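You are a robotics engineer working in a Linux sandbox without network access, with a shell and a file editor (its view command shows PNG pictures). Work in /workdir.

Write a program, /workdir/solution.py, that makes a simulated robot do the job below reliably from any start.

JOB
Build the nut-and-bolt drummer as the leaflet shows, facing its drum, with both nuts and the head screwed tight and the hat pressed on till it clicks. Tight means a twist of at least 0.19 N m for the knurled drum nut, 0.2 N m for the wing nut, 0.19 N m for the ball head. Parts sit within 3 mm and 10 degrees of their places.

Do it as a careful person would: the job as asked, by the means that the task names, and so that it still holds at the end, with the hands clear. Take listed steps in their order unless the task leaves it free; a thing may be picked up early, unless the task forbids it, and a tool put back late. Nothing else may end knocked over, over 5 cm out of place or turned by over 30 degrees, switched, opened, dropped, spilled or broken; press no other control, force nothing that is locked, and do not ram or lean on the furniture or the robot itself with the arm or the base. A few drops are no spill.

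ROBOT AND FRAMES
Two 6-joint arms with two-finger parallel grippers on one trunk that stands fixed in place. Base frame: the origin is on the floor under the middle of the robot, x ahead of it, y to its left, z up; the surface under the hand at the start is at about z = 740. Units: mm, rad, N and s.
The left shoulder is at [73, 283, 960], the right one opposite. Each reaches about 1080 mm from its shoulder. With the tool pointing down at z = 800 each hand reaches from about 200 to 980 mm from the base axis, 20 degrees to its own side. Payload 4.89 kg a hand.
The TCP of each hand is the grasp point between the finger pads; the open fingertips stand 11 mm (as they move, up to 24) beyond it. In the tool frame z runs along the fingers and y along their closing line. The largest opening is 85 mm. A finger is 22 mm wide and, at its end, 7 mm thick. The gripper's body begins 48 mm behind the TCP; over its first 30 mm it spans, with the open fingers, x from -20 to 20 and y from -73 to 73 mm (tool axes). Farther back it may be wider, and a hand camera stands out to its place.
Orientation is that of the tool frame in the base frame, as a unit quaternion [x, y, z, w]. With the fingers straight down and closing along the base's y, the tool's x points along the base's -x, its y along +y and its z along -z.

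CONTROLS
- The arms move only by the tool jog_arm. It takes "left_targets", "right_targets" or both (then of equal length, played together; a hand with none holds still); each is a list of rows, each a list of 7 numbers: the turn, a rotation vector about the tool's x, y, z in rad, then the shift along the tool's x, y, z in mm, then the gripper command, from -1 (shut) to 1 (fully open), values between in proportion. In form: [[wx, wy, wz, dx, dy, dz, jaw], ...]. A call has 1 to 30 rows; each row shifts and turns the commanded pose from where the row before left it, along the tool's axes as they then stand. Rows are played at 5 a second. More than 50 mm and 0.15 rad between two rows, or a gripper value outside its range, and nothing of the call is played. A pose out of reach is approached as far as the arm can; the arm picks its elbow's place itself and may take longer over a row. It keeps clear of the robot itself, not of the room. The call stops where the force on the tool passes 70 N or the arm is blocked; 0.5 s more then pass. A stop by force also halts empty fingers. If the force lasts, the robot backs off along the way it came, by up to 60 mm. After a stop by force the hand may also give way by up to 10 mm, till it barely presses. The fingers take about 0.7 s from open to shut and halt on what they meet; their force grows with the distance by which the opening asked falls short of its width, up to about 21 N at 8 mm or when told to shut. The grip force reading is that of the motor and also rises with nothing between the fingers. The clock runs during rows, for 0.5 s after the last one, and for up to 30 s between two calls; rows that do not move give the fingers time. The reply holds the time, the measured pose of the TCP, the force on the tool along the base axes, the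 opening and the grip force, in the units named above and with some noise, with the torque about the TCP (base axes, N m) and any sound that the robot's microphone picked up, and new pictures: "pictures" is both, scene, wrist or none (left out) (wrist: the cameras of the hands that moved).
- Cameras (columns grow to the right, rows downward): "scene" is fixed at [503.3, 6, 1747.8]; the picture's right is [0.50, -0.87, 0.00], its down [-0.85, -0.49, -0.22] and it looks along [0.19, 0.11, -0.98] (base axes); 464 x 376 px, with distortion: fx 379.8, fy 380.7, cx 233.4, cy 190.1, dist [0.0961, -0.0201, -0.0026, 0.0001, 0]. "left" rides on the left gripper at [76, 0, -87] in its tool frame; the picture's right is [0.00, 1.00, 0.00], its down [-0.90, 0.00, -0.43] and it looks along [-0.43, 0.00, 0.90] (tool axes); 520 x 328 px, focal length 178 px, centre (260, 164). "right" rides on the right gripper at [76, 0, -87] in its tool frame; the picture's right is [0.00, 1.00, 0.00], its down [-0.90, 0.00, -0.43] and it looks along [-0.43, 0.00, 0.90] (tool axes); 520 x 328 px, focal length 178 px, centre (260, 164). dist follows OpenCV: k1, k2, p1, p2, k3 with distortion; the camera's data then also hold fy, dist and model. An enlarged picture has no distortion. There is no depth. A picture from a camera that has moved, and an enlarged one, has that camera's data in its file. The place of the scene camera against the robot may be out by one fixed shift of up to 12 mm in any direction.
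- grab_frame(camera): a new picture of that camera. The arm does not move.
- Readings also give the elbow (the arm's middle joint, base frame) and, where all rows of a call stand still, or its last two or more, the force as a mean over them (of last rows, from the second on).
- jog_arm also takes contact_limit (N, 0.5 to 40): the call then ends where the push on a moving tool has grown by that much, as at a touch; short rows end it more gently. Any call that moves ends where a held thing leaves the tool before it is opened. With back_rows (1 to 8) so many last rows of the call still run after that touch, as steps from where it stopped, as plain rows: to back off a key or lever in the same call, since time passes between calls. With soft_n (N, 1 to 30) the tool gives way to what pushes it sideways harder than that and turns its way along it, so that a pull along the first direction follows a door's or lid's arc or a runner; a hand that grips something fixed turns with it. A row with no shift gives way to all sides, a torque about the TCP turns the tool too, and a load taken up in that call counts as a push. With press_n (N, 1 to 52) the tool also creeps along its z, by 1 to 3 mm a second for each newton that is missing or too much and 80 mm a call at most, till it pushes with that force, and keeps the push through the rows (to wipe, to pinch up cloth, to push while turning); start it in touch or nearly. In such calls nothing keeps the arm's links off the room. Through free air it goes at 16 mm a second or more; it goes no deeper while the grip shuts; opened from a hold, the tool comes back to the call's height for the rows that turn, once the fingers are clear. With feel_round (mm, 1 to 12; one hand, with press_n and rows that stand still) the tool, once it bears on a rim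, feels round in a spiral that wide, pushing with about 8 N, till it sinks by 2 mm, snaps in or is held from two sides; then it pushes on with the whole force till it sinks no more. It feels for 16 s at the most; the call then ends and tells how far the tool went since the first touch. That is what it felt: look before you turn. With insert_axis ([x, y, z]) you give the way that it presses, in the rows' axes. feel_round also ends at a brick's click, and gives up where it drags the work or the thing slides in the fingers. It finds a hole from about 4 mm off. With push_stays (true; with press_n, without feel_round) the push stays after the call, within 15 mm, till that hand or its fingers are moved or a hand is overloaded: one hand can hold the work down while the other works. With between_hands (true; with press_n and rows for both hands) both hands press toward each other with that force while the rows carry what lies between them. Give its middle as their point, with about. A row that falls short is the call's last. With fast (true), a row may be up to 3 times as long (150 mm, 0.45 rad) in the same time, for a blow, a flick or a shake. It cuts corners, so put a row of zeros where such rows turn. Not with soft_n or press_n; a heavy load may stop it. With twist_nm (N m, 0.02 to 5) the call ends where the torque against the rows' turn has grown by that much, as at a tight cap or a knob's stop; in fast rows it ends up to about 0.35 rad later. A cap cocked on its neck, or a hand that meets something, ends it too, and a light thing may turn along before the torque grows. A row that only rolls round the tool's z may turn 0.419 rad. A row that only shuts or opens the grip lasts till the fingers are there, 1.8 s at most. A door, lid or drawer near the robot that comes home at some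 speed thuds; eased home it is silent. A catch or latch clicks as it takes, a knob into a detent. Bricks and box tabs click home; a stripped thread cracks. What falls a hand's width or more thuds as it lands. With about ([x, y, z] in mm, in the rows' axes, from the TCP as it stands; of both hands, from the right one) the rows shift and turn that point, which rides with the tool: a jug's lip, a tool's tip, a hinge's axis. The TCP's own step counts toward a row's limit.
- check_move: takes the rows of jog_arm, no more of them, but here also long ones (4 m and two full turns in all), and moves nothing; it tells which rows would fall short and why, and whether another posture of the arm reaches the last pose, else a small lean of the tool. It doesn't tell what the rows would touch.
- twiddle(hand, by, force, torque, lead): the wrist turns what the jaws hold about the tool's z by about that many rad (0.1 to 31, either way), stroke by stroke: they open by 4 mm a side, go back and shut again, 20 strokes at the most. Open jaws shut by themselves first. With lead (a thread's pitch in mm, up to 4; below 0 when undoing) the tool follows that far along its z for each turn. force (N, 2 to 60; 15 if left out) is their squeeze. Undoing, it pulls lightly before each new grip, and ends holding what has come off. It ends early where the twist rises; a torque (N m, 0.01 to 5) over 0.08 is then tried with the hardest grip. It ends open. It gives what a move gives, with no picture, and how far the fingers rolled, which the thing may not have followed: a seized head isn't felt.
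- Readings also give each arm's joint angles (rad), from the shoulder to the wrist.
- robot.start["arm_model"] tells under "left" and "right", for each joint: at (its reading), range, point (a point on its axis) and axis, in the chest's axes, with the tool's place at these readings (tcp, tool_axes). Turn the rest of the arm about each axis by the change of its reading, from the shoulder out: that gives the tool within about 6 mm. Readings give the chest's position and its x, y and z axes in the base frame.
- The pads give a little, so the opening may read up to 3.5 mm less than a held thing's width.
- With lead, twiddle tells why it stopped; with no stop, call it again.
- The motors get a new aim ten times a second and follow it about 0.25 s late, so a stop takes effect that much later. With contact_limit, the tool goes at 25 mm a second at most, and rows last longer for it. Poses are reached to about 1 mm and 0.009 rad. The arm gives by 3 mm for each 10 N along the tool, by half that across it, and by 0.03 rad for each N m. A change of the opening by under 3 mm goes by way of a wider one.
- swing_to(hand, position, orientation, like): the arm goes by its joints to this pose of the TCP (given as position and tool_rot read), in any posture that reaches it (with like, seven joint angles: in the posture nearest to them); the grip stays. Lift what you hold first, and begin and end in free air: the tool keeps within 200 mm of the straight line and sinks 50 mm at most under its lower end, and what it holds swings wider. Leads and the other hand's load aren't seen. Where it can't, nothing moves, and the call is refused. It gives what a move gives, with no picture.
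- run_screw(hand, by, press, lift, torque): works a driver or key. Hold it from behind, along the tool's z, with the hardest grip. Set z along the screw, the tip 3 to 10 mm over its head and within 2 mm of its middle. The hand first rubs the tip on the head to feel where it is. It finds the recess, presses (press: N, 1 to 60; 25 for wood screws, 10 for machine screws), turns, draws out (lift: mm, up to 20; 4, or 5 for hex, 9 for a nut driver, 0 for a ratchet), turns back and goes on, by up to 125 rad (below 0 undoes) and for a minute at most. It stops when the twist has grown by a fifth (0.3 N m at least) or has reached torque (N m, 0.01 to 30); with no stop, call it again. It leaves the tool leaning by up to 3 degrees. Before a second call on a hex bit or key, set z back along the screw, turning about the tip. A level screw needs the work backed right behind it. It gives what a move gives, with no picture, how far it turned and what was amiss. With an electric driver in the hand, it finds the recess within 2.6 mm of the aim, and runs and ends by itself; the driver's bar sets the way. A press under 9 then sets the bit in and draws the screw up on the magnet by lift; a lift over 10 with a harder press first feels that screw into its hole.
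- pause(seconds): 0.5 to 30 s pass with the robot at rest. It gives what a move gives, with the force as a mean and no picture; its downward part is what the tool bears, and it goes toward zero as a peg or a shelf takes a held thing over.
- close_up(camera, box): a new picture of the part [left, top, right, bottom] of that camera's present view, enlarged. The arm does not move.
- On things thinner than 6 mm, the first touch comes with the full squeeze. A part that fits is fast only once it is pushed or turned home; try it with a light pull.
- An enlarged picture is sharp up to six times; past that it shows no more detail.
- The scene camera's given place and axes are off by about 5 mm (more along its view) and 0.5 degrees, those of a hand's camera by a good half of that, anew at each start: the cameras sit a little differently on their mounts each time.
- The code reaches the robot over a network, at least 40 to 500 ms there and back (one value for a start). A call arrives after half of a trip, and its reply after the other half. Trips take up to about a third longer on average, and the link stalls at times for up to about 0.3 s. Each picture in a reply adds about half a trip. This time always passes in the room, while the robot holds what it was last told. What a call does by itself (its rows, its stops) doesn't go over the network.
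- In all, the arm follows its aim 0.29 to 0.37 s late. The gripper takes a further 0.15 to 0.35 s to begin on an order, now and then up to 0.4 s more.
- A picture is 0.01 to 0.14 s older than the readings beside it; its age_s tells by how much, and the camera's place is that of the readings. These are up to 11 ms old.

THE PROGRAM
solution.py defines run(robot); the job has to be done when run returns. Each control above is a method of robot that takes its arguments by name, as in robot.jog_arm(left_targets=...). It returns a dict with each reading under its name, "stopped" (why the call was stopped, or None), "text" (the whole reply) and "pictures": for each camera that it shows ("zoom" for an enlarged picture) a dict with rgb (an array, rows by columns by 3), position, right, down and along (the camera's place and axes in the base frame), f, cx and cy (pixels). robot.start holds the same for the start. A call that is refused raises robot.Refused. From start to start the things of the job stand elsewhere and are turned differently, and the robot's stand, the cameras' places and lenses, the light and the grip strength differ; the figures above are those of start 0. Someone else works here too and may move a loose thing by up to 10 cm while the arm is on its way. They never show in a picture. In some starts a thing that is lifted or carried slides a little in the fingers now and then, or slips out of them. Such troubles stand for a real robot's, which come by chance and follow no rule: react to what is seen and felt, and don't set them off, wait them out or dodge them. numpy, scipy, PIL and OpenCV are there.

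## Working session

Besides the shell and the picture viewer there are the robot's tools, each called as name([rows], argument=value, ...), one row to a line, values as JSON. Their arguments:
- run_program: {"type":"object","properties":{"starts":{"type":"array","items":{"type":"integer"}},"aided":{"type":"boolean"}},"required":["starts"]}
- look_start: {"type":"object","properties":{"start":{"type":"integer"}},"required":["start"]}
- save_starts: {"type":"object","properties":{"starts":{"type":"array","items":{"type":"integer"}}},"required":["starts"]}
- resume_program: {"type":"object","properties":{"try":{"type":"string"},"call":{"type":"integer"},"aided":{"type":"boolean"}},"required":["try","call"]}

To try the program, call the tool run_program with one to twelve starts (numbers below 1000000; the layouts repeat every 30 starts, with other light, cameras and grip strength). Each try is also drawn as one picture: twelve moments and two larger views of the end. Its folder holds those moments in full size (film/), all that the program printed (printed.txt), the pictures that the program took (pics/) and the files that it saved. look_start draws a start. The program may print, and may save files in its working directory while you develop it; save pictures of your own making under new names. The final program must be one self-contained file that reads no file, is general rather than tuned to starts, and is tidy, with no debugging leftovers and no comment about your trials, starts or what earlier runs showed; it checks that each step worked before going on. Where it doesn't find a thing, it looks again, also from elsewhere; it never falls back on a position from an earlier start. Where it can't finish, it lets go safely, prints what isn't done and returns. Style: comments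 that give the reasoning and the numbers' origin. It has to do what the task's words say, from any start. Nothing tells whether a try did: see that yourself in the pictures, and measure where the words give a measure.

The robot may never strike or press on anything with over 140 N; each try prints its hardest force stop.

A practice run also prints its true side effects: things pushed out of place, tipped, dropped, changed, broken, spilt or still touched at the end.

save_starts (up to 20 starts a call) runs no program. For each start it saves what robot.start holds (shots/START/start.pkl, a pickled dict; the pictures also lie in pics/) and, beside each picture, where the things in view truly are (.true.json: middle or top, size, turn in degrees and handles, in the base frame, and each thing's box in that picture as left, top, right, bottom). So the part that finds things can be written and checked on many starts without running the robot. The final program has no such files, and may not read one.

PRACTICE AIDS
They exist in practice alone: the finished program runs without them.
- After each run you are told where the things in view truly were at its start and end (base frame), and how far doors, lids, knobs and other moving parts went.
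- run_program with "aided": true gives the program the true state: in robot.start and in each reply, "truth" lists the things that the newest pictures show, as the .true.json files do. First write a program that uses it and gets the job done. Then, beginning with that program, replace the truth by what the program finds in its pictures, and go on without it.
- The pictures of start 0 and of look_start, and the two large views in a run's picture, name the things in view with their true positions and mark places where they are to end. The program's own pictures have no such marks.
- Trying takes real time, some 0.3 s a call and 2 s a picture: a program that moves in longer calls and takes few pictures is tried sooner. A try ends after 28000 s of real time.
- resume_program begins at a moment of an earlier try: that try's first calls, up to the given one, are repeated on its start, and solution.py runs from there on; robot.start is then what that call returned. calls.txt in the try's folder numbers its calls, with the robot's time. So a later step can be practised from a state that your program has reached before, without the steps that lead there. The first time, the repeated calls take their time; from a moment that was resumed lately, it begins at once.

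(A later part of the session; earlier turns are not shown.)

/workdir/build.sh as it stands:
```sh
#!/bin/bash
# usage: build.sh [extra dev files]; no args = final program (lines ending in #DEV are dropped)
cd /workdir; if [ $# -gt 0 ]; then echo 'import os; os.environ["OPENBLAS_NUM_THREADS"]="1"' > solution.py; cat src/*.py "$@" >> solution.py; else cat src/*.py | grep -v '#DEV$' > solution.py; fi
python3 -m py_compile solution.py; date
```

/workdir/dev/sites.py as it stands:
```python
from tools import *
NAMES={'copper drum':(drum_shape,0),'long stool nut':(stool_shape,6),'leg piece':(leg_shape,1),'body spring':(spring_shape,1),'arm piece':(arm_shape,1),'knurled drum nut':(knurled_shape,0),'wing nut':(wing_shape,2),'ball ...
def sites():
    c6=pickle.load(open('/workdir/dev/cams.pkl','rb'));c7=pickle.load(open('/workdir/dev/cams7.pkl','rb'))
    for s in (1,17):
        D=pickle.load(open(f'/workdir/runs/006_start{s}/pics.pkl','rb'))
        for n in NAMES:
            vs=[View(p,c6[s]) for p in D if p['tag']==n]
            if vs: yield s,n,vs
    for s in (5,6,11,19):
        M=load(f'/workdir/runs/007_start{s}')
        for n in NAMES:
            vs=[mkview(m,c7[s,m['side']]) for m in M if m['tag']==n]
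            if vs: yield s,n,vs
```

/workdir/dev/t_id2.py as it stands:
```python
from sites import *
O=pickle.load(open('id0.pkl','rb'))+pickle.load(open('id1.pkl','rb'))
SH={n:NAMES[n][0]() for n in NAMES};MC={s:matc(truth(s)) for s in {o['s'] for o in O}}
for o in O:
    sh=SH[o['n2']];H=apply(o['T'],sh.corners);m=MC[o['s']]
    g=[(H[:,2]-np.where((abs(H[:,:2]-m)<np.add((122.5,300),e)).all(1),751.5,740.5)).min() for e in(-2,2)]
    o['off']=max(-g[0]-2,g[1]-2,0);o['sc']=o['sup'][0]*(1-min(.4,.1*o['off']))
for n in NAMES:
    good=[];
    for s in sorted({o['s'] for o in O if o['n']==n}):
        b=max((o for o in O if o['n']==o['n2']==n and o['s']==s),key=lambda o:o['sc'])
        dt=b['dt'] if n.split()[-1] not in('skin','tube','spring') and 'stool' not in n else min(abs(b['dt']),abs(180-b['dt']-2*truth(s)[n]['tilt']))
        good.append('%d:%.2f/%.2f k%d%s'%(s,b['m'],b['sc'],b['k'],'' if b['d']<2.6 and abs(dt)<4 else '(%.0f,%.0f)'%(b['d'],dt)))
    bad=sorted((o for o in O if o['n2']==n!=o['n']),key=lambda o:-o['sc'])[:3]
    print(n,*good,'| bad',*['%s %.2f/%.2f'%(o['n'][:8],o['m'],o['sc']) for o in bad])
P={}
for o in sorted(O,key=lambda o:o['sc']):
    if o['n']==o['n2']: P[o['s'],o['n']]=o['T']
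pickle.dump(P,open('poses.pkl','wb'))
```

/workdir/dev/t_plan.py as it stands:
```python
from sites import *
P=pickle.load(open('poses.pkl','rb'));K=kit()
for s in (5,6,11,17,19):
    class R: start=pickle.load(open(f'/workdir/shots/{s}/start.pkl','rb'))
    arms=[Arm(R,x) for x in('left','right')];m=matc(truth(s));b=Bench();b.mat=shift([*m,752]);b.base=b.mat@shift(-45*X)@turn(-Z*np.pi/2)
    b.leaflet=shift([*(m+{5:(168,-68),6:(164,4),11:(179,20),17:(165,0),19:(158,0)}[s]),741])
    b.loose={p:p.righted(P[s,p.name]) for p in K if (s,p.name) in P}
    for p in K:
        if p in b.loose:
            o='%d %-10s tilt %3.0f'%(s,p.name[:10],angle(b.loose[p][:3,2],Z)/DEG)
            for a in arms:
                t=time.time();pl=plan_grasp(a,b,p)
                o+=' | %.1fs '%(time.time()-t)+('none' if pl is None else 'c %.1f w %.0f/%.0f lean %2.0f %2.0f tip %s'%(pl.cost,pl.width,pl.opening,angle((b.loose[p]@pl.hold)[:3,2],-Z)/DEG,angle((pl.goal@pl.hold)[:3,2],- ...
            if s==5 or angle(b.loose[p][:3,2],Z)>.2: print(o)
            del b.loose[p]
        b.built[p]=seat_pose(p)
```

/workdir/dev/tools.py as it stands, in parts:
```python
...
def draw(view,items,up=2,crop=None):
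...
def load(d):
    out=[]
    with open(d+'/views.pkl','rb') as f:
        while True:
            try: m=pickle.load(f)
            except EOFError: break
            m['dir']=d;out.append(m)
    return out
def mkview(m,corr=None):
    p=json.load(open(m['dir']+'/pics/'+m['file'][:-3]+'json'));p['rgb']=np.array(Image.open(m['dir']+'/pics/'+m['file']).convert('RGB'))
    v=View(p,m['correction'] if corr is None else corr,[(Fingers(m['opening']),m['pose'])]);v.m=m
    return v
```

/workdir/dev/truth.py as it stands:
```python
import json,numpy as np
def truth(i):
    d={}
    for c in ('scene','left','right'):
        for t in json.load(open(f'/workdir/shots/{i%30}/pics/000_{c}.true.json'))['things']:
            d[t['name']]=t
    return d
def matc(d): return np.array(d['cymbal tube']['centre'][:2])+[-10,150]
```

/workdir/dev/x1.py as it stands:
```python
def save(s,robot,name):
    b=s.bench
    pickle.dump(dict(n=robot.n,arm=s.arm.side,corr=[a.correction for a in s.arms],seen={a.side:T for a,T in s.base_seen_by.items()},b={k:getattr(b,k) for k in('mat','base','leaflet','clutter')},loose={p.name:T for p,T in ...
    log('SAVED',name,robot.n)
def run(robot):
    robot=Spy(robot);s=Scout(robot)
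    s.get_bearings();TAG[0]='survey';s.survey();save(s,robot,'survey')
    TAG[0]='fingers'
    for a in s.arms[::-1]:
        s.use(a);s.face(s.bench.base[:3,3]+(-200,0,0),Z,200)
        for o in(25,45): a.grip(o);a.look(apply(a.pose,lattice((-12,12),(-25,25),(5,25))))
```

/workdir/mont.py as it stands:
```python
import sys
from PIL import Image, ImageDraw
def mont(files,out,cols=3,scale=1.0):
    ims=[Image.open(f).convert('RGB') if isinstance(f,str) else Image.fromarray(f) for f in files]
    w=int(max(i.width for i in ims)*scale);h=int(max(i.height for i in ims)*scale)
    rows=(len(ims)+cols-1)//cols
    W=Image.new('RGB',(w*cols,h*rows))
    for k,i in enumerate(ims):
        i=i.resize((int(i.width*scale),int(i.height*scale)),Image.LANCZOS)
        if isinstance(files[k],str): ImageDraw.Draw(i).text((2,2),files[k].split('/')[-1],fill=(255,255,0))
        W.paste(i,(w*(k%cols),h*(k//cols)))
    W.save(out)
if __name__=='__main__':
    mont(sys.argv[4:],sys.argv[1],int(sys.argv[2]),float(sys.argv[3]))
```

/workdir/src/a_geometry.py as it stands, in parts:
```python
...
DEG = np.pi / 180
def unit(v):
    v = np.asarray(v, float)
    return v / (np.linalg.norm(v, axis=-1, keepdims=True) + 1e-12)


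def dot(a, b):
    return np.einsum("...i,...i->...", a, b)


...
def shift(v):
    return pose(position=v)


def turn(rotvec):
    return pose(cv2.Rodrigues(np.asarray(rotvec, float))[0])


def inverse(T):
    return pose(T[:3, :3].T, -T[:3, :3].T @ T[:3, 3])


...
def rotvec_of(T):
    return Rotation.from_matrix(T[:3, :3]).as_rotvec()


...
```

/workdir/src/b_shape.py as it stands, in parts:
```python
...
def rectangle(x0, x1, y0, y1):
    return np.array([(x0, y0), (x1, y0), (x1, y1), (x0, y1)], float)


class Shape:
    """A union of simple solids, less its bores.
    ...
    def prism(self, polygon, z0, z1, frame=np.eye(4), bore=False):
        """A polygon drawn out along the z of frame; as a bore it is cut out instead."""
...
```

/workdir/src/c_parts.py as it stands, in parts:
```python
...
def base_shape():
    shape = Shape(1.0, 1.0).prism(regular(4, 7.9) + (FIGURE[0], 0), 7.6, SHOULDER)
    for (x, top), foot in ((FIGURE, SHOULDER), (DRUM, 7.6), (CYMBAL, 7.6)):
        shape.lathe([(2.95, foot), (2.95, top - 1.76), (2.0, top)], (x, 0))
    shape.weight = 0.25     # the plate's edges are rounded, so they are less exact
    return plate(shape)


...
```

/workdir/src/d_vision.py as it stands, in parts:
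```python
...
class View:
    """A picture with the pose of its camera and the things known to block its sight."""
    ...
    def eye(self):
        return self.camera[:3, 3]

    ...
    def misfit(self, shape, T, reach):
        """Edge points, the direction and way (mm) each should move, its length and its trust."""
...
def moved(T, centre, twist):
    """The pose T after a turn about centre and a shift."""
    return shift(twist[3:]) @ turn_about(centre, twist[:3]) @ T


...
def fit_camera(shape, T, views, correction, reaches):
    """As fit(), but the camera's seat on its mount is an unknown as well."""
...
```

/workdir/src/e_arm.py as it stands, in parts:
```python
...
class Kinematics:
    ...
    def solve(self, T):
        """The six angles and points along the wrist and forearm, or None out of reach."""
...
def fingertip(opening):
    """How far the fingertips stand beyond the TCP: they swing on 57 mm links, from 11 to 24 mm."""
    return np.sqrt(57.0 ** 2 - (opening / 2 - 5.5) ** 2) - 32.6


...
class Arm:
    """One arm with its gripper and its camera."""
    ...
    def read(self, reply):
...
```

run_program(starts=[1,0])

```text
start 1: the program ran to its end; ended at 307 s after 206 calls; force stops 0; side effects: none; picture: runs/008_start1/film.png
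truly, at the start (base frame, mm): copper drum middle [534.0, 101.0, 758.0], turned 36.0 degrees; drum skin middle [620.0, -155.0, 764.0], turned -90.0 degrees; cymbal tube middle [700.0, -70.0, 786.0], turned -90.0 degrees; cymbal middle [705.0, -155.0, 765.0], turned -90.0 degrees; long stool nut middle [662.0, 360.0, 765.0], turned 131.0 degrees; leg piece middle [740.0, -1.0, 759.0], turned -60.0 degrees; body spring middle [582.0, 184.0, 770.0], turned -31.0 degrees; arm piece middle [793.0, 284.0, 756.0], turned 69.0 degrees; knurled drum nut middle [532.0, 167.0, 747.0], turned -106.0 degrees; wing nut middle [760.0, 211.0, 760.0], turned 179.0 degrees; ball head middle [781.0, 140.0, 767.0], turned -132.0 degrees; hat middle [806.0, 83.0, 758.0], turned 45.0 degrees; red t-shirt middle [687.0, 547.0, 779.0], its own corners (two of the hem, then the upper outer ends) [[713.0, 486.0, 745.0], [666.0, 537.0, 745.0], [699.0, 654.0, 745.0], [728.0, 571.0, 745.0]], the middle of its top edge [706.0, 562.0, 823.0], 17% lying open; folded blue t-shirt middle [670.0, -378.0, 771.0], turned -89.0 degrees; folded blue t-shirt middle [678.0, -373.0, 750.0], turned -91.0 degrees; drummer base middle [645.0, 80.0, 804.0], turned -90.0 degrees
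truly, at the end (base frame, mm): copper drum middle [534.0, 101.0, 758.0], turned 36.0 degrees; drum skin middle [620.0, -155.0, 764.0], turned -90.0 degrees; cymbal tube middle [700.0, -70.0, 786.0], turned -90.0 degrees; cymbal middle [705.0, -155.0, 765.0], turned -90.0 degrees; long stool nut middle [662.0, 360.0, 765.0], turned 131.0 degrees; leg piece middle [740.0, -1.0, 759.0], turned -60.0 degrees; body spring middle [582.0, 184.0, 770.0], turned -31.0 degrees; arm piece middle [793.0, 284.0, 756.0], turned 69.0 degrees; knurled drum nut middle [532.0, 167.0, 747.0], turned -106.0 degrees; wing nut middle [760.0, 211.0, 760.0], turned 179.0 degrees; ball head middle [781.0, 140.0, 767.0], turned -132.0 degrees; hat middle [806.0, 83.0, 758.0], turned 45.0 degrees; drummer base middle [645.0, 80.0, 804.0], turned -90.0 degrees; green work mat middle [690.0, 80.0, 767.0], turned -90.0 degrees; folded blue t-shirt middle [670.0, -378.0, 771.0], turned -89.0 degrees; folded blue t-shirt middle [678.0, -373.0, 750.0], turned -91.0 degrees

start 0: the program crashed; ended at 207 s after 163 calls; force stops 0; side effects: none; picture: runs/008_start0/film.png
truly, at the start (base frame, mm): copper drum middle [843.0, -194.0, 769.0], turned -140.0 degrees; drum skin middle [670.0, -155.0, 764.0], turned -90.0 degrees; cymbal tube middle [750.0, -70.0, 786.0], turned -90.0 degrees; cymbal middle [755.0, -155.0, 765.0], turned -90.0 degrees; long stool nut middle [842.0, 74.0, 765.0], turned 140.0 degrees; leg piece middle [759.0, 214.0, 759.0], turned -176.0 degrees; body spring middle [586.0, 304.0, 759.0], turned -59.0 degrees; arm piece middle [823.0, 338.0, 757.0], turned 45.0 degrees; knurled drum nut middle [605.0, 255.0, 749.0], turned -126.0 degrees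; wing nut middle [873.0, 5.0, 746.0], turned -90.0 degrees; ball head middle [728.0, 308.0, 767.0], turned 51.0 degrees; hat middle [797.0, 139.0, 758.0], turned -144.0 degrees; folded blue t-shirt middle [720.0, -378.0, 771.0], turned -89.0 degrees; folded blue t-shirt middle [728.0, -373.0, 750.0], turned -91.0 degrees; red t-shirt middle [737.0, 547.0, 779.0], its own corners (two of the hem, then the upper outer ends) [[763.0, 487.0, 745.0], [716.0, 537.0, 745.0], [749.0, 654.0, 745.0], [777.0, 571.0, 745.0]], the middle of its top edge [756.0, 563.0, 823.0], 17% lying open; white basket middle [725.0, 565.0, 770.0], turned -90.0 degrees
truly, at the end (base frame, mm): copper drum middle [843.0, -194.0, 769.0], turned -140.0 degrees; drum skin middle [670.0, -155.0, 764.0], turned -90.0 degrees; cymbal tube middle [750.0, -70.0, 786.0], turned -90.0 degrees; cymbal middle [755.0, -155.0, 765.0], turned -90.0 degrees; long stool nut middle [842.0, 74.0, 765.0], turned 140.0 degrees; leg piece middle [759.0, 214.0, 759.0], turned -176.0 degrees; body spring middle [586.0, 304.0, 759.0], turned -59.0 degrees; arm piece middle [823.0, 338.0, 757.0], turned 45.0 degrees; knurled drum nut middle [605.0, 255.0, 749.0], turned -126.0 degrees; wing nut middle [873.0, 5.0, 746.0], turned -90.0 degrees; ball head middle [728.0, 308.0, 767.0], turned 51.0 degrees; hat middle [797.0, 139.0, 758.0], turned -144.0 degrees; drummer leaflet middle [1012.0, 88.0, 873.0], turned -90.0 degrees; green work mat middle [740.0, 80.0, 767.0], turned -90.0 degrees; drummer base middle [695.0, 80.0, 804.0], turned -90.0 degrees; folded blue t-shirt middle [720.0, -378.0, 771.0], turned -89.0 degrees
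Traceback (most recent call last):
  File "solution.py", line 1647, in run
    s.get_bearings();TAG[0]='survey';s.survey();save(s,robot,'survey')
                                     ~~~~~~~~^^
  File "solution.py", line 1589, in survey
    for place, views in zip(group, self.photograph(group, 50, 290)):
                                   ~~~~~~~~~~~~~~~^^^^^^^^^^^^^^^^
  File "solution.py", line 1558, in photograph
    for direction in THREE_SIDES if self.face(np.mean(places, 0), direction, distance)]
                                    ~~~~~~~~~^^^^^^^^^^^^^^^^^^^^^^^^^^^^^^^^^^^^^^^^^
  File "solution.py", line 1485, in face
    self.arm.travel(T, relief)
    ~~~~~~~~~~~~~~~^^^^^^^^^^^
  File "solution.py", line 1071, in travel
    raise Trouble(f"the {self.side} hand has no clear way")
<run_path>.Trouble: the left hand has no clear way
```

```bash
cd /workdir && wc -l src/*; cat runs/008_start1/log.txt runs/008_start0/log.txt; tail -2 runs/008_start0/calls.log
```

```text
   87 src/a_geometry.py
  221 src/b_shape.py
  198 src/c_parts.py
  206 src/d_vision.py
  117 src/d_z_search.py
  318 src/e_arm.py
  135 src/f_bench.py
  158 src/g_grasp.py
  169 src/h_scout.py
 1609 total
   13 base [646.81  78.44 751.  ] [np.float64(0.38647094846267566), np.float64(0.6639211856808855)]
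   21 leaflet [865.31 109.91 739.97] [ 0.01 -0.05  0.67] 0.49776783764059984
   60 cal left [644.74  79.71 752.84] [  0.04  -0.01 -89.93] [ 1.55 -1.48 -2.41] [ 0.07 -0.09 -0.34] 7 0.6343279646936074
   71 leaflet [861.88 109.06 741.78] [ 0.   -0.02  1.  ] 0.5998084427245174
  167 cal right [644.45  80.52 750.46] [ -0.02  -0.05 -89.92] [ 3.94  0.43 -7.12] [ 0.   -0.01 -0.01] 7 0.6004111352627284
  185 places [564. 440.] [663. 359.] [875. 318.] [762. 211.] [782. 139.] [787. 260.] [799.  86.] [869. 264.] [871. 175.] [581. 184.] [529. 112.] [534. 167.] [552.  89.] [710. -81.] [737.  14.] [735.  13.] [737. -31.] [799.  79.] [888.  25.] [904. -78.] [ 780. -290.] [ 621. -175.] [ 624. -133.] [ 700. -176.] [ 709. -131.]
  427   named cymbal 0.78 [ 704.26 -154.37  765.49] 0
  427   named drum skin 0.72 [ 619.39 -154.68  764.13] 0
  427   named cymbal tube 0.7 [699.49 -69.38 785.44] 0
  427   named copper drum 0.64 [533.81 100.87 759.6 ] 0
  427   named hat 0.62 [805.8   83.21 760.07] 0
  427   named long stool nut 0.56 [661.66 359.93 766.64] 0
  427   named leg piece 0.53 [740.37  -1.44 761.25] 32
  427   named ball head 0.52 [780.98 139.82 768.12] 0
  427   named wing nut 0.49 [759.82 210.97 761.91] 1
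  427   named knurled drum nut 0.45 [531.58 167.63 748.8 ] 4
  427   named arm piece 0.44 [792.91 284.55 757.23] 23
  427   named body spring 0.39 [581.54 184.28 772.12] 1
  427 SAVED survey 194
   11 base [692.73  79.62 751.  ] [np.float64(0.3798655681850273), np.float64(0.6763928995191888)]
   20 leaflet [914.99  90.94 740.08] [ 0.    0.04 -0.58] 0.6704595638973586
   56 cal left [694.35  80.06 752.41] [ -0.12   0.03 -90.2 ] [-1.23  1.71 -2.29] [ 0.05 -0.11  0.  ] 7 0.596520418975035
   66 leaflet [914.38  88.55 741.39] [-0.    0.   -0.54] 0.6660636634198872
  158 cal right [694.62  80.73 751.05] [ -0.03  -0.01 -89.95] [-0.51 -1.31 -2.62] [-0.31 -0.15  0.09] 7 0.4986553117921942
  176 places [588. 298.] [626. 433.] [730. 305.] [806. 320.] [935. 296.] [795. 144.] [929. 152.] [933. 233.] [737. 195.] [778. 216.] [791. 141.] [602. 258.] [759. -81.] [844.  83.] [873.   7.] [946.   1.] [946.  22.] [958. -92.] [959. -55.] [ 840. -176.] [ 926. -118.] [ 672. -174.] [ 751. -131.] [ 753. -177.] [ 778. -147.]
155 t 189.5 jog_arm l 5  p [881.3, 147.8, 956.9] o 85.3 0.1 F [-0.5, -0.5, -0.8] M [-0.03, 0.0, 0.0] q [0.162, 1.096, 0.0, 0.347, 1.393, 1.566, 0.157] 
161 t 206.1 jog_arm l 5  p [964.6, 123.0, 933.8] o 85.3 0.1 F [0.2, -0.2, -0.2] M [0.02, -0.01, 0.0] q [0.271, 1.283, 0.0, 0.175, 1.716, 1.951, 0.11] 
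```

```bash
cd /workdir/dev && cat > t.py <<'EOF'
from tools import *
M=[m for m in load('/workdir/runs/008_start1') if m['tag']=='fingers'];out=[]
for m in M:
    o=m['opening'];s=Shape(1,1.);print(m['side'],o)
    for g in(1,-1): s.prism(rectangle(-11,11,g*o/2,g*(o/2+7)),fingertip(o)-37.5,fingertip(o))
    v=mkview(m);v.blockers=[];out.append(draw(v,[(s,m['pose'])],up=1.6))
mont(out,'/tmp/a.png',2,1)
EOF
python3 t.py
```

```text
right 25.1
right 44.5
left 25.6
left 45.6
```

View /tmp/a.png

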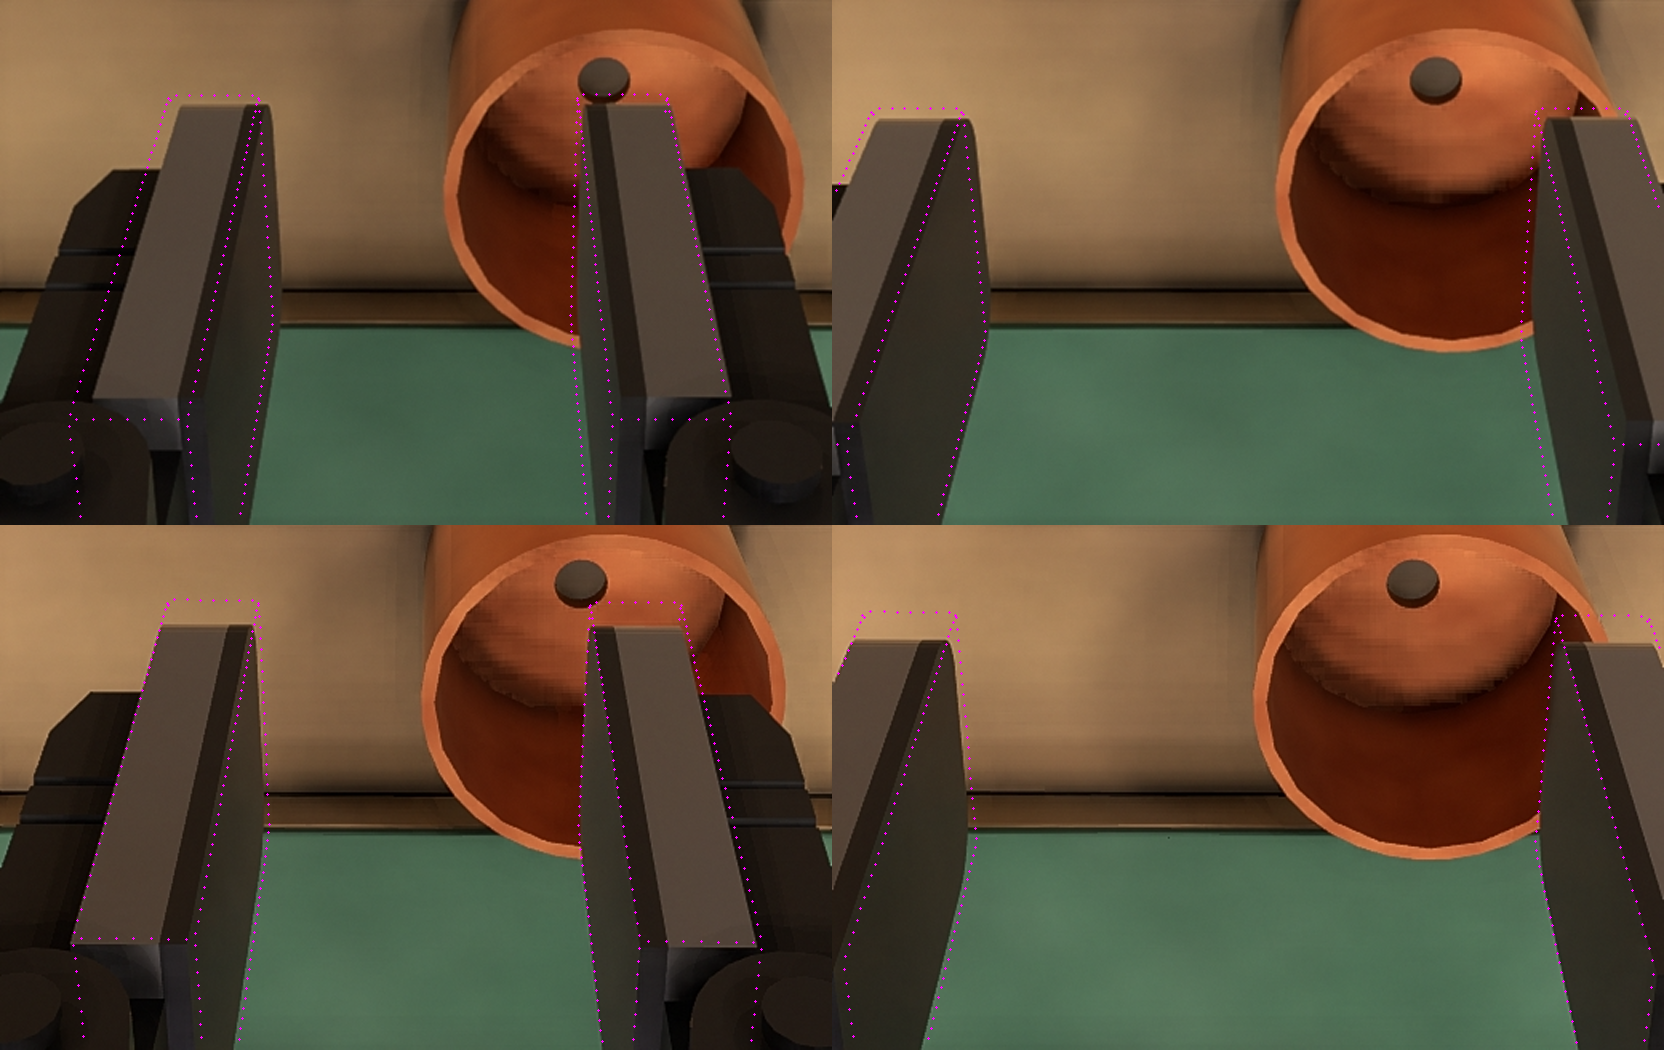

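```bash
cd /workdir/dev && cat > t.py <<'EOF'
from tools import *
c7=pickle.load(open('cams7.pkl','rb'));sh=base_shape()
for s,side in c7:
    class R: start=pickle.load(open(f'/workdir/shots/{s}/start.pkl','rb'))
    a=Arm(R,side)
    vs=[mkview(m) for m in load(f'/workdir/runs/007_start{s}') if m['tag'].startswith('cal') and m['side']==side]
    T0=shift([*(matc(truth(s))+[-45,0]),751])@turn(-Z*np.pi/2)
    T,c=fit_camera(sh,T0,vs,c7[s,side],(2,2,1,1,.7,.5,.5,.4))
    Js=[];W=[];E=[]
    for v in vs:
        v.camera=v.given@c;p,ac,way,seen,tr=v.misfit(sh,T,.5);ax=v.camera[:3,:3];P=v.m['pose']
        q=(p-v.eye)@ax;al=ac@ax
        near=[a.kinematics.solve(moved(P,P[:3,3],t))[0] for t in np.vstack([np.zeros(6),1e-5*np.eye(6)])];Jq=np.linalg.inv(np.array([x-near[0] for x in near[1:]]).T/1e-5)
        Js.append(np.c_[np.cross(p-T[:3,3],ac)*DEG,ac,-np.cross(p-v.eye,ac)@ax*DEG,-al, dot(al[:,:2],q[:,:2])*.01, al[:,:2]*q[:,2:]/178, dot(al[:,:2],q[:,:2])*((q[:,:2]**2).sum(1)/q[:,2]**2)*.01, -np.c_[np.cross(p-P[:3,3],ac),ac]@Jq*DEG]);W.append(seen*tr);E.append(way)
    J=np.vstack(Js);W=np.hstack(W);E=np.hstack(E)
    print(s,side,T[:3,3]-T0[:3,3],'rms %.3f'%np.sqrt(W@E**2/W.sum()))
    for name,ex in(('f',[12]),('f pp',[12,13,14]),('k',[12,15]),('joints',[17,18,19,20])):
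        i=list(range(12))+ex;x=np.linalg.solve(J[:,i].T*W@J[:,i]+1e-3*np.eye(len(i)),J[:,i].T*W@E);r=E-J[:,i]@x
        print('   ',name,'rms %.3f'%np.sqrt(W@r**2/W.sum()),T[:3,3]-T0[:3,3]+x[3:6],x[12:])
EOF
python3 t.py
```

```text
11 left [-0.05  0.14  1.25] rms 0.112
    f rms 0.112 [-0.05  0.14  1.23] [-0.08]
    f pp rms 0.111 [-0.05  0.14  1.33] [-0.08 -0.12 -0.25]
    k rms 0.111 [-0.05  0.14  1.24] [-0.1  -0.03]
    joints rms 0.109 [-0.24  0.36  1.73] [-0.07  0.05 -0.01  0.02]
19 left [ 0.27 -0.34  1.14] rms 0.112
    f rms 0.112 [ 0.27 -0.34  1.12] [-0.06]
    f pp rms 0.112 [ 0.27 -0.34  1.17] [-0.09  0.07 -0.16]
    k rms 0.112 [ 0.27 -0.34  1.14] [-0.09 -0.03]
    joints rms 0.110 [-0.06  0.08 -0.59] [ 0.22 -0.08 -0.07  0.04]
19 right [ 0.45 -0.9  -0.48] rms 0.124
    f rms 0.123 [ 0.45 -0.91 -0.5 ] [-0.1]
    f pp rms 0.121 [ 0.45 -0.9  -0.38] [-0.15  0.34 -0.32]
    k rms 0.123 [ 0.45 -0.91 -0.46] [-0.16 -0.06]
    joints rms 0.114 [ 0.73 -0.76 -0.65] [-0.02  0.07  0.13  0.  ]
5 left [0.01 0.12 1.37] rms 0.112
    f rms 0.112 [0.01 0.12 1.36] [-0.05]
    f pp rms 0.111 [0.01 0.12 1.45] [-0.06  0.05 -0.32]
    k rms 0.112 [0.01 0.12 1.38] [-0.06 -0.04]
    joints rms 0.110 [-0.04  0.29  2.25] [-0.08 -0.   -0.06  0.02]
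5 right [ 0.85  0.19 -0.32] rms 0.113
    f rms 0.113 [ 0.85  0.19 -0.31] [-0.01]
    f pp rms 0.112 [ 0.86  0.19 -0.22] [ 0.03  0.15 -0.26]
    k rms 0.113 [ 0.85  0.19 -0.31] [0.01 0.02]
    joints rms 0.109 [1.22 0.67 2.77] [-0.32  0.06 -0.02 -0.05]
6 left [0.02 0.12 1.15] rms 0.106
    f rms 0.106 [0.02 0.12 1.14] [-0.01]
    f pp rms 0.105 [0.02 0.12 1.17] [-0.05  0.15 -0.18]
    k rms 0.106 [0.03 0.12 1.16] [-0.06 -0.05]
    joints rms 0.105 [-0.1   0.31  0.63] [ 0.06 -0.03 -0.03  0.02]
6 right [-0.36  0.91 -0.41] rms 0.127
    f rms 0.127 [-0.36  0.91 -0.44] [-0.1]
    f pp rms 0.126 [-0.36  0.91 -0.34] [-0.11 -0.14 -0.33]
    k rms 0.127 [-0.36  0.91 -0.4 ] [-0.17 -0.09]
    joints rms 0.120 [-0.7   0.02 -2.04] [ 0.21 -0.11 -0.13  0.09]
```

```bash
cd /workdir/dev && python3 - <<'EOF'
s=open('t.py').read()
s=s.replace("@Jq*DEG])","@Jq*DEG,-np.cross(p-P[:3,3],ac)*DEG, dot(ac,P[:3,3]-T[:3,3])*.01, ac@unit(np.cross(P[:3,2],Y))])")
s=s.replace("(('f',[12]),('f pp',[12,13,14]),('k',[12,15]),('joints',[17,18,19,20]))","(('wrot',[22,23,24]),('scale',[25]),('link',[26]))")
open('t.py','w').write(s)
EOF
python3 t.py; python3 - <<'EOF'
import sys;sys.path.insert(0,'/workdir/dev')
from tools import *
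for m in [m for m in load('/workdir/runs/007_start5') if m['tag'].startswith('cal')][::6]:
    v=mkview(m);d=inverse(m['pose'])@v.given;print(m['side'],m['tag'],d[:3,3],rotvec_of(inverse(Arm.CAMERA)@d)/DEG)
EOF
```

```text
11 left [-0.05  0.14  1.25] rms 0.112
    wrot rms 0.109 [-0.16 -0.    1.17] [-0.05  0.05  0.03]
    scale rms 0.112 [-0.05  0.14  1.25] [-0.]
    link rms 0.112 [-0.    0.14  1.25] [-0.05]
19 left [ 0.27 -0.34  1.14] rms 0.112
    wrot rms 0.110 [ 0.25 -0.12  1.08] [0.07 0.01 0.01]
    scale rms 0.112 [ 0.27 -0.34  1.12] [-0.06]
    link rms 0.112 [ 0.43 -0.34  1.15] [-0.16]
19 right [ 0.45 -0.9  -0.48] rms 0.124
    wrot rms 0.116 [ 0.79 -0.56 -0.29] [ 0.12 -0.13 -0.07]
    scale rms 0.123 [ 0.44 -0.9  -0.52] [-0.1]
    link rms 0.123 [ 0.9  -0.9  -0.44] [-0.45]
5 left [0.01 0.12 1.37] rms 0.112
    wrot rms 0.111 [-0.11  0.15  1.27] [0.01 0.05 0.02]
    scale rms 0.110 [0.02 0.12 1.5 ] [0.19]
    link rms 0.112 [0.03 0.12 1.38] [-0.02]
5 right [ 0.85  0.19 -0.32] rms 0.113
    wrot rms 0.110 [ 0.67  0.28 -0.48] [ 0.03  0.07 -0.02]
    scale rms 0.112 [ 0.86  0.18 -0.25] [0.09]
    link rms 0.113 [ 0.89  0.19 -0.3 ] [-0.04]
6 left [0.02 0.12 1.15] rms 0.106
    wrot rms 0.105 [-0.08  0.22  1.06] [ 0.04  0.04 -0.03]
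    scale rms 0.106 [0.02 0.12 1.15] [-0.01]
    link rms 0.106 [0.12 0.12 1.15] [-0.1]
6 right [-0.36  0.91 -0.41] rms 0.127
    wrot rms 0.121 [-0.51  0.54 -0.47] [-0.14  0.05  0.13]
    scale rms 0.127 [-0.36  0.92 -0.36] [0.07]
    link rms 0.127 [-0.25  0.92 -0.4 ] [-0.11]
left cal0 [ 76.11   0.38 -87.61] [-0.06 -0.04 -0.01]
left cal1 [ 76.12   0.52 -88.02] [ 0.06 -0.1   0.  ]
left cal3 [ 76.5    1.27 -87.53] [ 0.01 -0.22  0.45]
left cal5 [ 76.69  -0.21 -88.06] [-0.03  0.13  0.  ]
right cal0 [ 75.65   0.27 -86.24] [-0.06 -0.08 -0.04]
right cal2 [ 75.55   0.38 -86.44] [-0.07 -0.06 -0.05]
right cal4 [ 75.41   1.38 -86.18] [-0.12 -0.11 -0.14]
right cal6 [ 76.01   0.48 -86.22] [-0.07 -0.09  0.08]
```

```bash
cd /workdir/dev && python3 - <<'EOF'
from tools import *
for d in('007_start5','007_start6','007_start19','008_start1'):
  for side in('left','right'):
    M=[m for m in load('/workdir/runs/'+d) if m['side']==side];A=[];b=[];r=[];mv=[];prev=None
    for m in M:
        p=json.load(open(m['dir']+'/pics/'+m['file'][:-3]+'json'));p['rgb']=np.zeros((2,2,3));g=View(p).given
        if prev is not None and (prev[0]==m['pose']).all(): mv.append(np.linalg.norm((g-prev[1])[:3,3]))
        prev=m['pose'],g
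        A.append(np.c_[m['pose'][:3,:3],np.eye(3)]);b.append(g[:3,3]-m['pose'][:3,3]);r.append(rotvec_of(g@inverse(m['pose']@Arm.CAMERA))/DEG)
    A=np.vstack(A);o=[]
    for y in(np.hstack(b),np.hstack(r)):
        x=np.linalg.lstsq(A,y)[0];o+=[x,np.percentile(abs(y-A@x),[50,90,100])]
    print(d,side,*o,'moved between pics',np.percentile(mv,[50,90,100]))
print(p['position'],p['right'],m['pose'][:3,3])
EOF
```

```text
007_start5 left [ 76.13   0.13 -85.5   -0.29   0.31   2.37] [0.11 0.31 0.82] [-0.02 -0.02 -0.01 -0.05 -0.06 -0.04] [0.03 0.1  0.48] moved between pics [0.   0.1  0.24]
007_start5 right [ 76.36   0.1  -86.48   0.81   0.31  -0.17] [0.16 0.37 0.7 ] [ 0.04 -0.04  0.07 -0.04 -0.03  0.09] [0.03 0.1  0.17] moved between pics [0.1  0.11 0.22]
007_start6 left [ 76.41   0.03 -86.72  -0.21  -0.23   1.05] [0.12 0.4  0.56] [ 0.04 -0.01 -0.09  0.11 -0.06 -0.11] [0.03 0.09 0.14] moved between pics [0.1  0.22 0.3 ]
007_start6 right [ 76.35   0.12 -86.67  -0.5    0.45  -0.43] [0.15 0.3  0.45] [ 0.02 -0.02 -0.07  0.09 -0.07 -0.1 ] [0.03 0.09 0.14] moved between pics [0.1  0.18 0.22]
007_start19 left [ 76.12   0.04 -86.22   0.09   0.09   1.39] [0.16 0.43 1.09] [ 0.    0.03 -0.01 -0.11 -0.02 -0.04] [0.05 0.1  0.14] moved between pics [0.1 0.2 0.3]
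007_start19 right [ 76.45  -0.04 -86.31   0.57  -0.48   0.12] [0.16 0.32 0.66] [ 0.   -0.07  0.05 -0.1   0.04  0.04] [0.04 0.1  0.13] moved between pics [0.1  0.18 0.32]
008_start1 left [ 76.3    0.15 -86.18  -0.34  -0.39   1.8 ] [0.15 0.39 0.65] [-0.   -0.03  0.12  0.   -0.02  0.09] [0.04 0.09 0.14] moved between pics [0.1  0.2  0.51]
008_start1 right [ 76.22   0.03 -86.52  -0.85   0.42  -0.33] [0.14 0.33 0.57] [-0.02 -0.03  0.11 -0.01 -0.04  0.09] [0.04 0.1  0.13] moved between pics [0.1  0.14 0.22]
[442.0, 80.8, 947.0] [-0.0017, 1.0, -0.0037] [509.2  80.2 853.2]
```

```bash
cd /workdir && wc -l src/*.py dev/*.py && cat build.sh
```

```text
    87 src/a_geometry.py
   221 src/b_shape.py
   198 src/c_parts.py
   206 src/d_vision.py
   117 src/d_z_search.py
   318 src/e_arm.py
   135 src/f_bench.py
   158 src/g_grasp.py
   169 src/h_scout.py
    47 dev/collect.py
    45 dev/lib0.py
    47 dev/m2.py
    36 dev/m3.py
    21 dev/m_base.py
    17 dev/m_cal.py
    52 dev/m_parts.py
    30 dev/rec.py
    14 dev/sites.py
    19 dev/t.py
    14 dev/t_id.py
    19 dev/t_id2.py
    16 dev/t_plan.py
    12 dev/t_search.py
    79 dev/tools.py
     8 dev/truth.py
    11 dev/v1.py
    11 dev/x1.py
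  2107 total
#!/bin/bash
# usage: build.sh [extra dev files]; no args = final program (lines ending in #DEV are dropped)
cd /workdir; if [ $# -gt 0 ]; then echo 'import os; os.environ["OPENBLAS_NUM_THREADS"]="1"' > solution.py; cat src/*.py "$@" >> solution.py; else cat src/*.py | grep -v '#DEV$' > solution.py; fi
python3 -m py_compile solution.py; date
```

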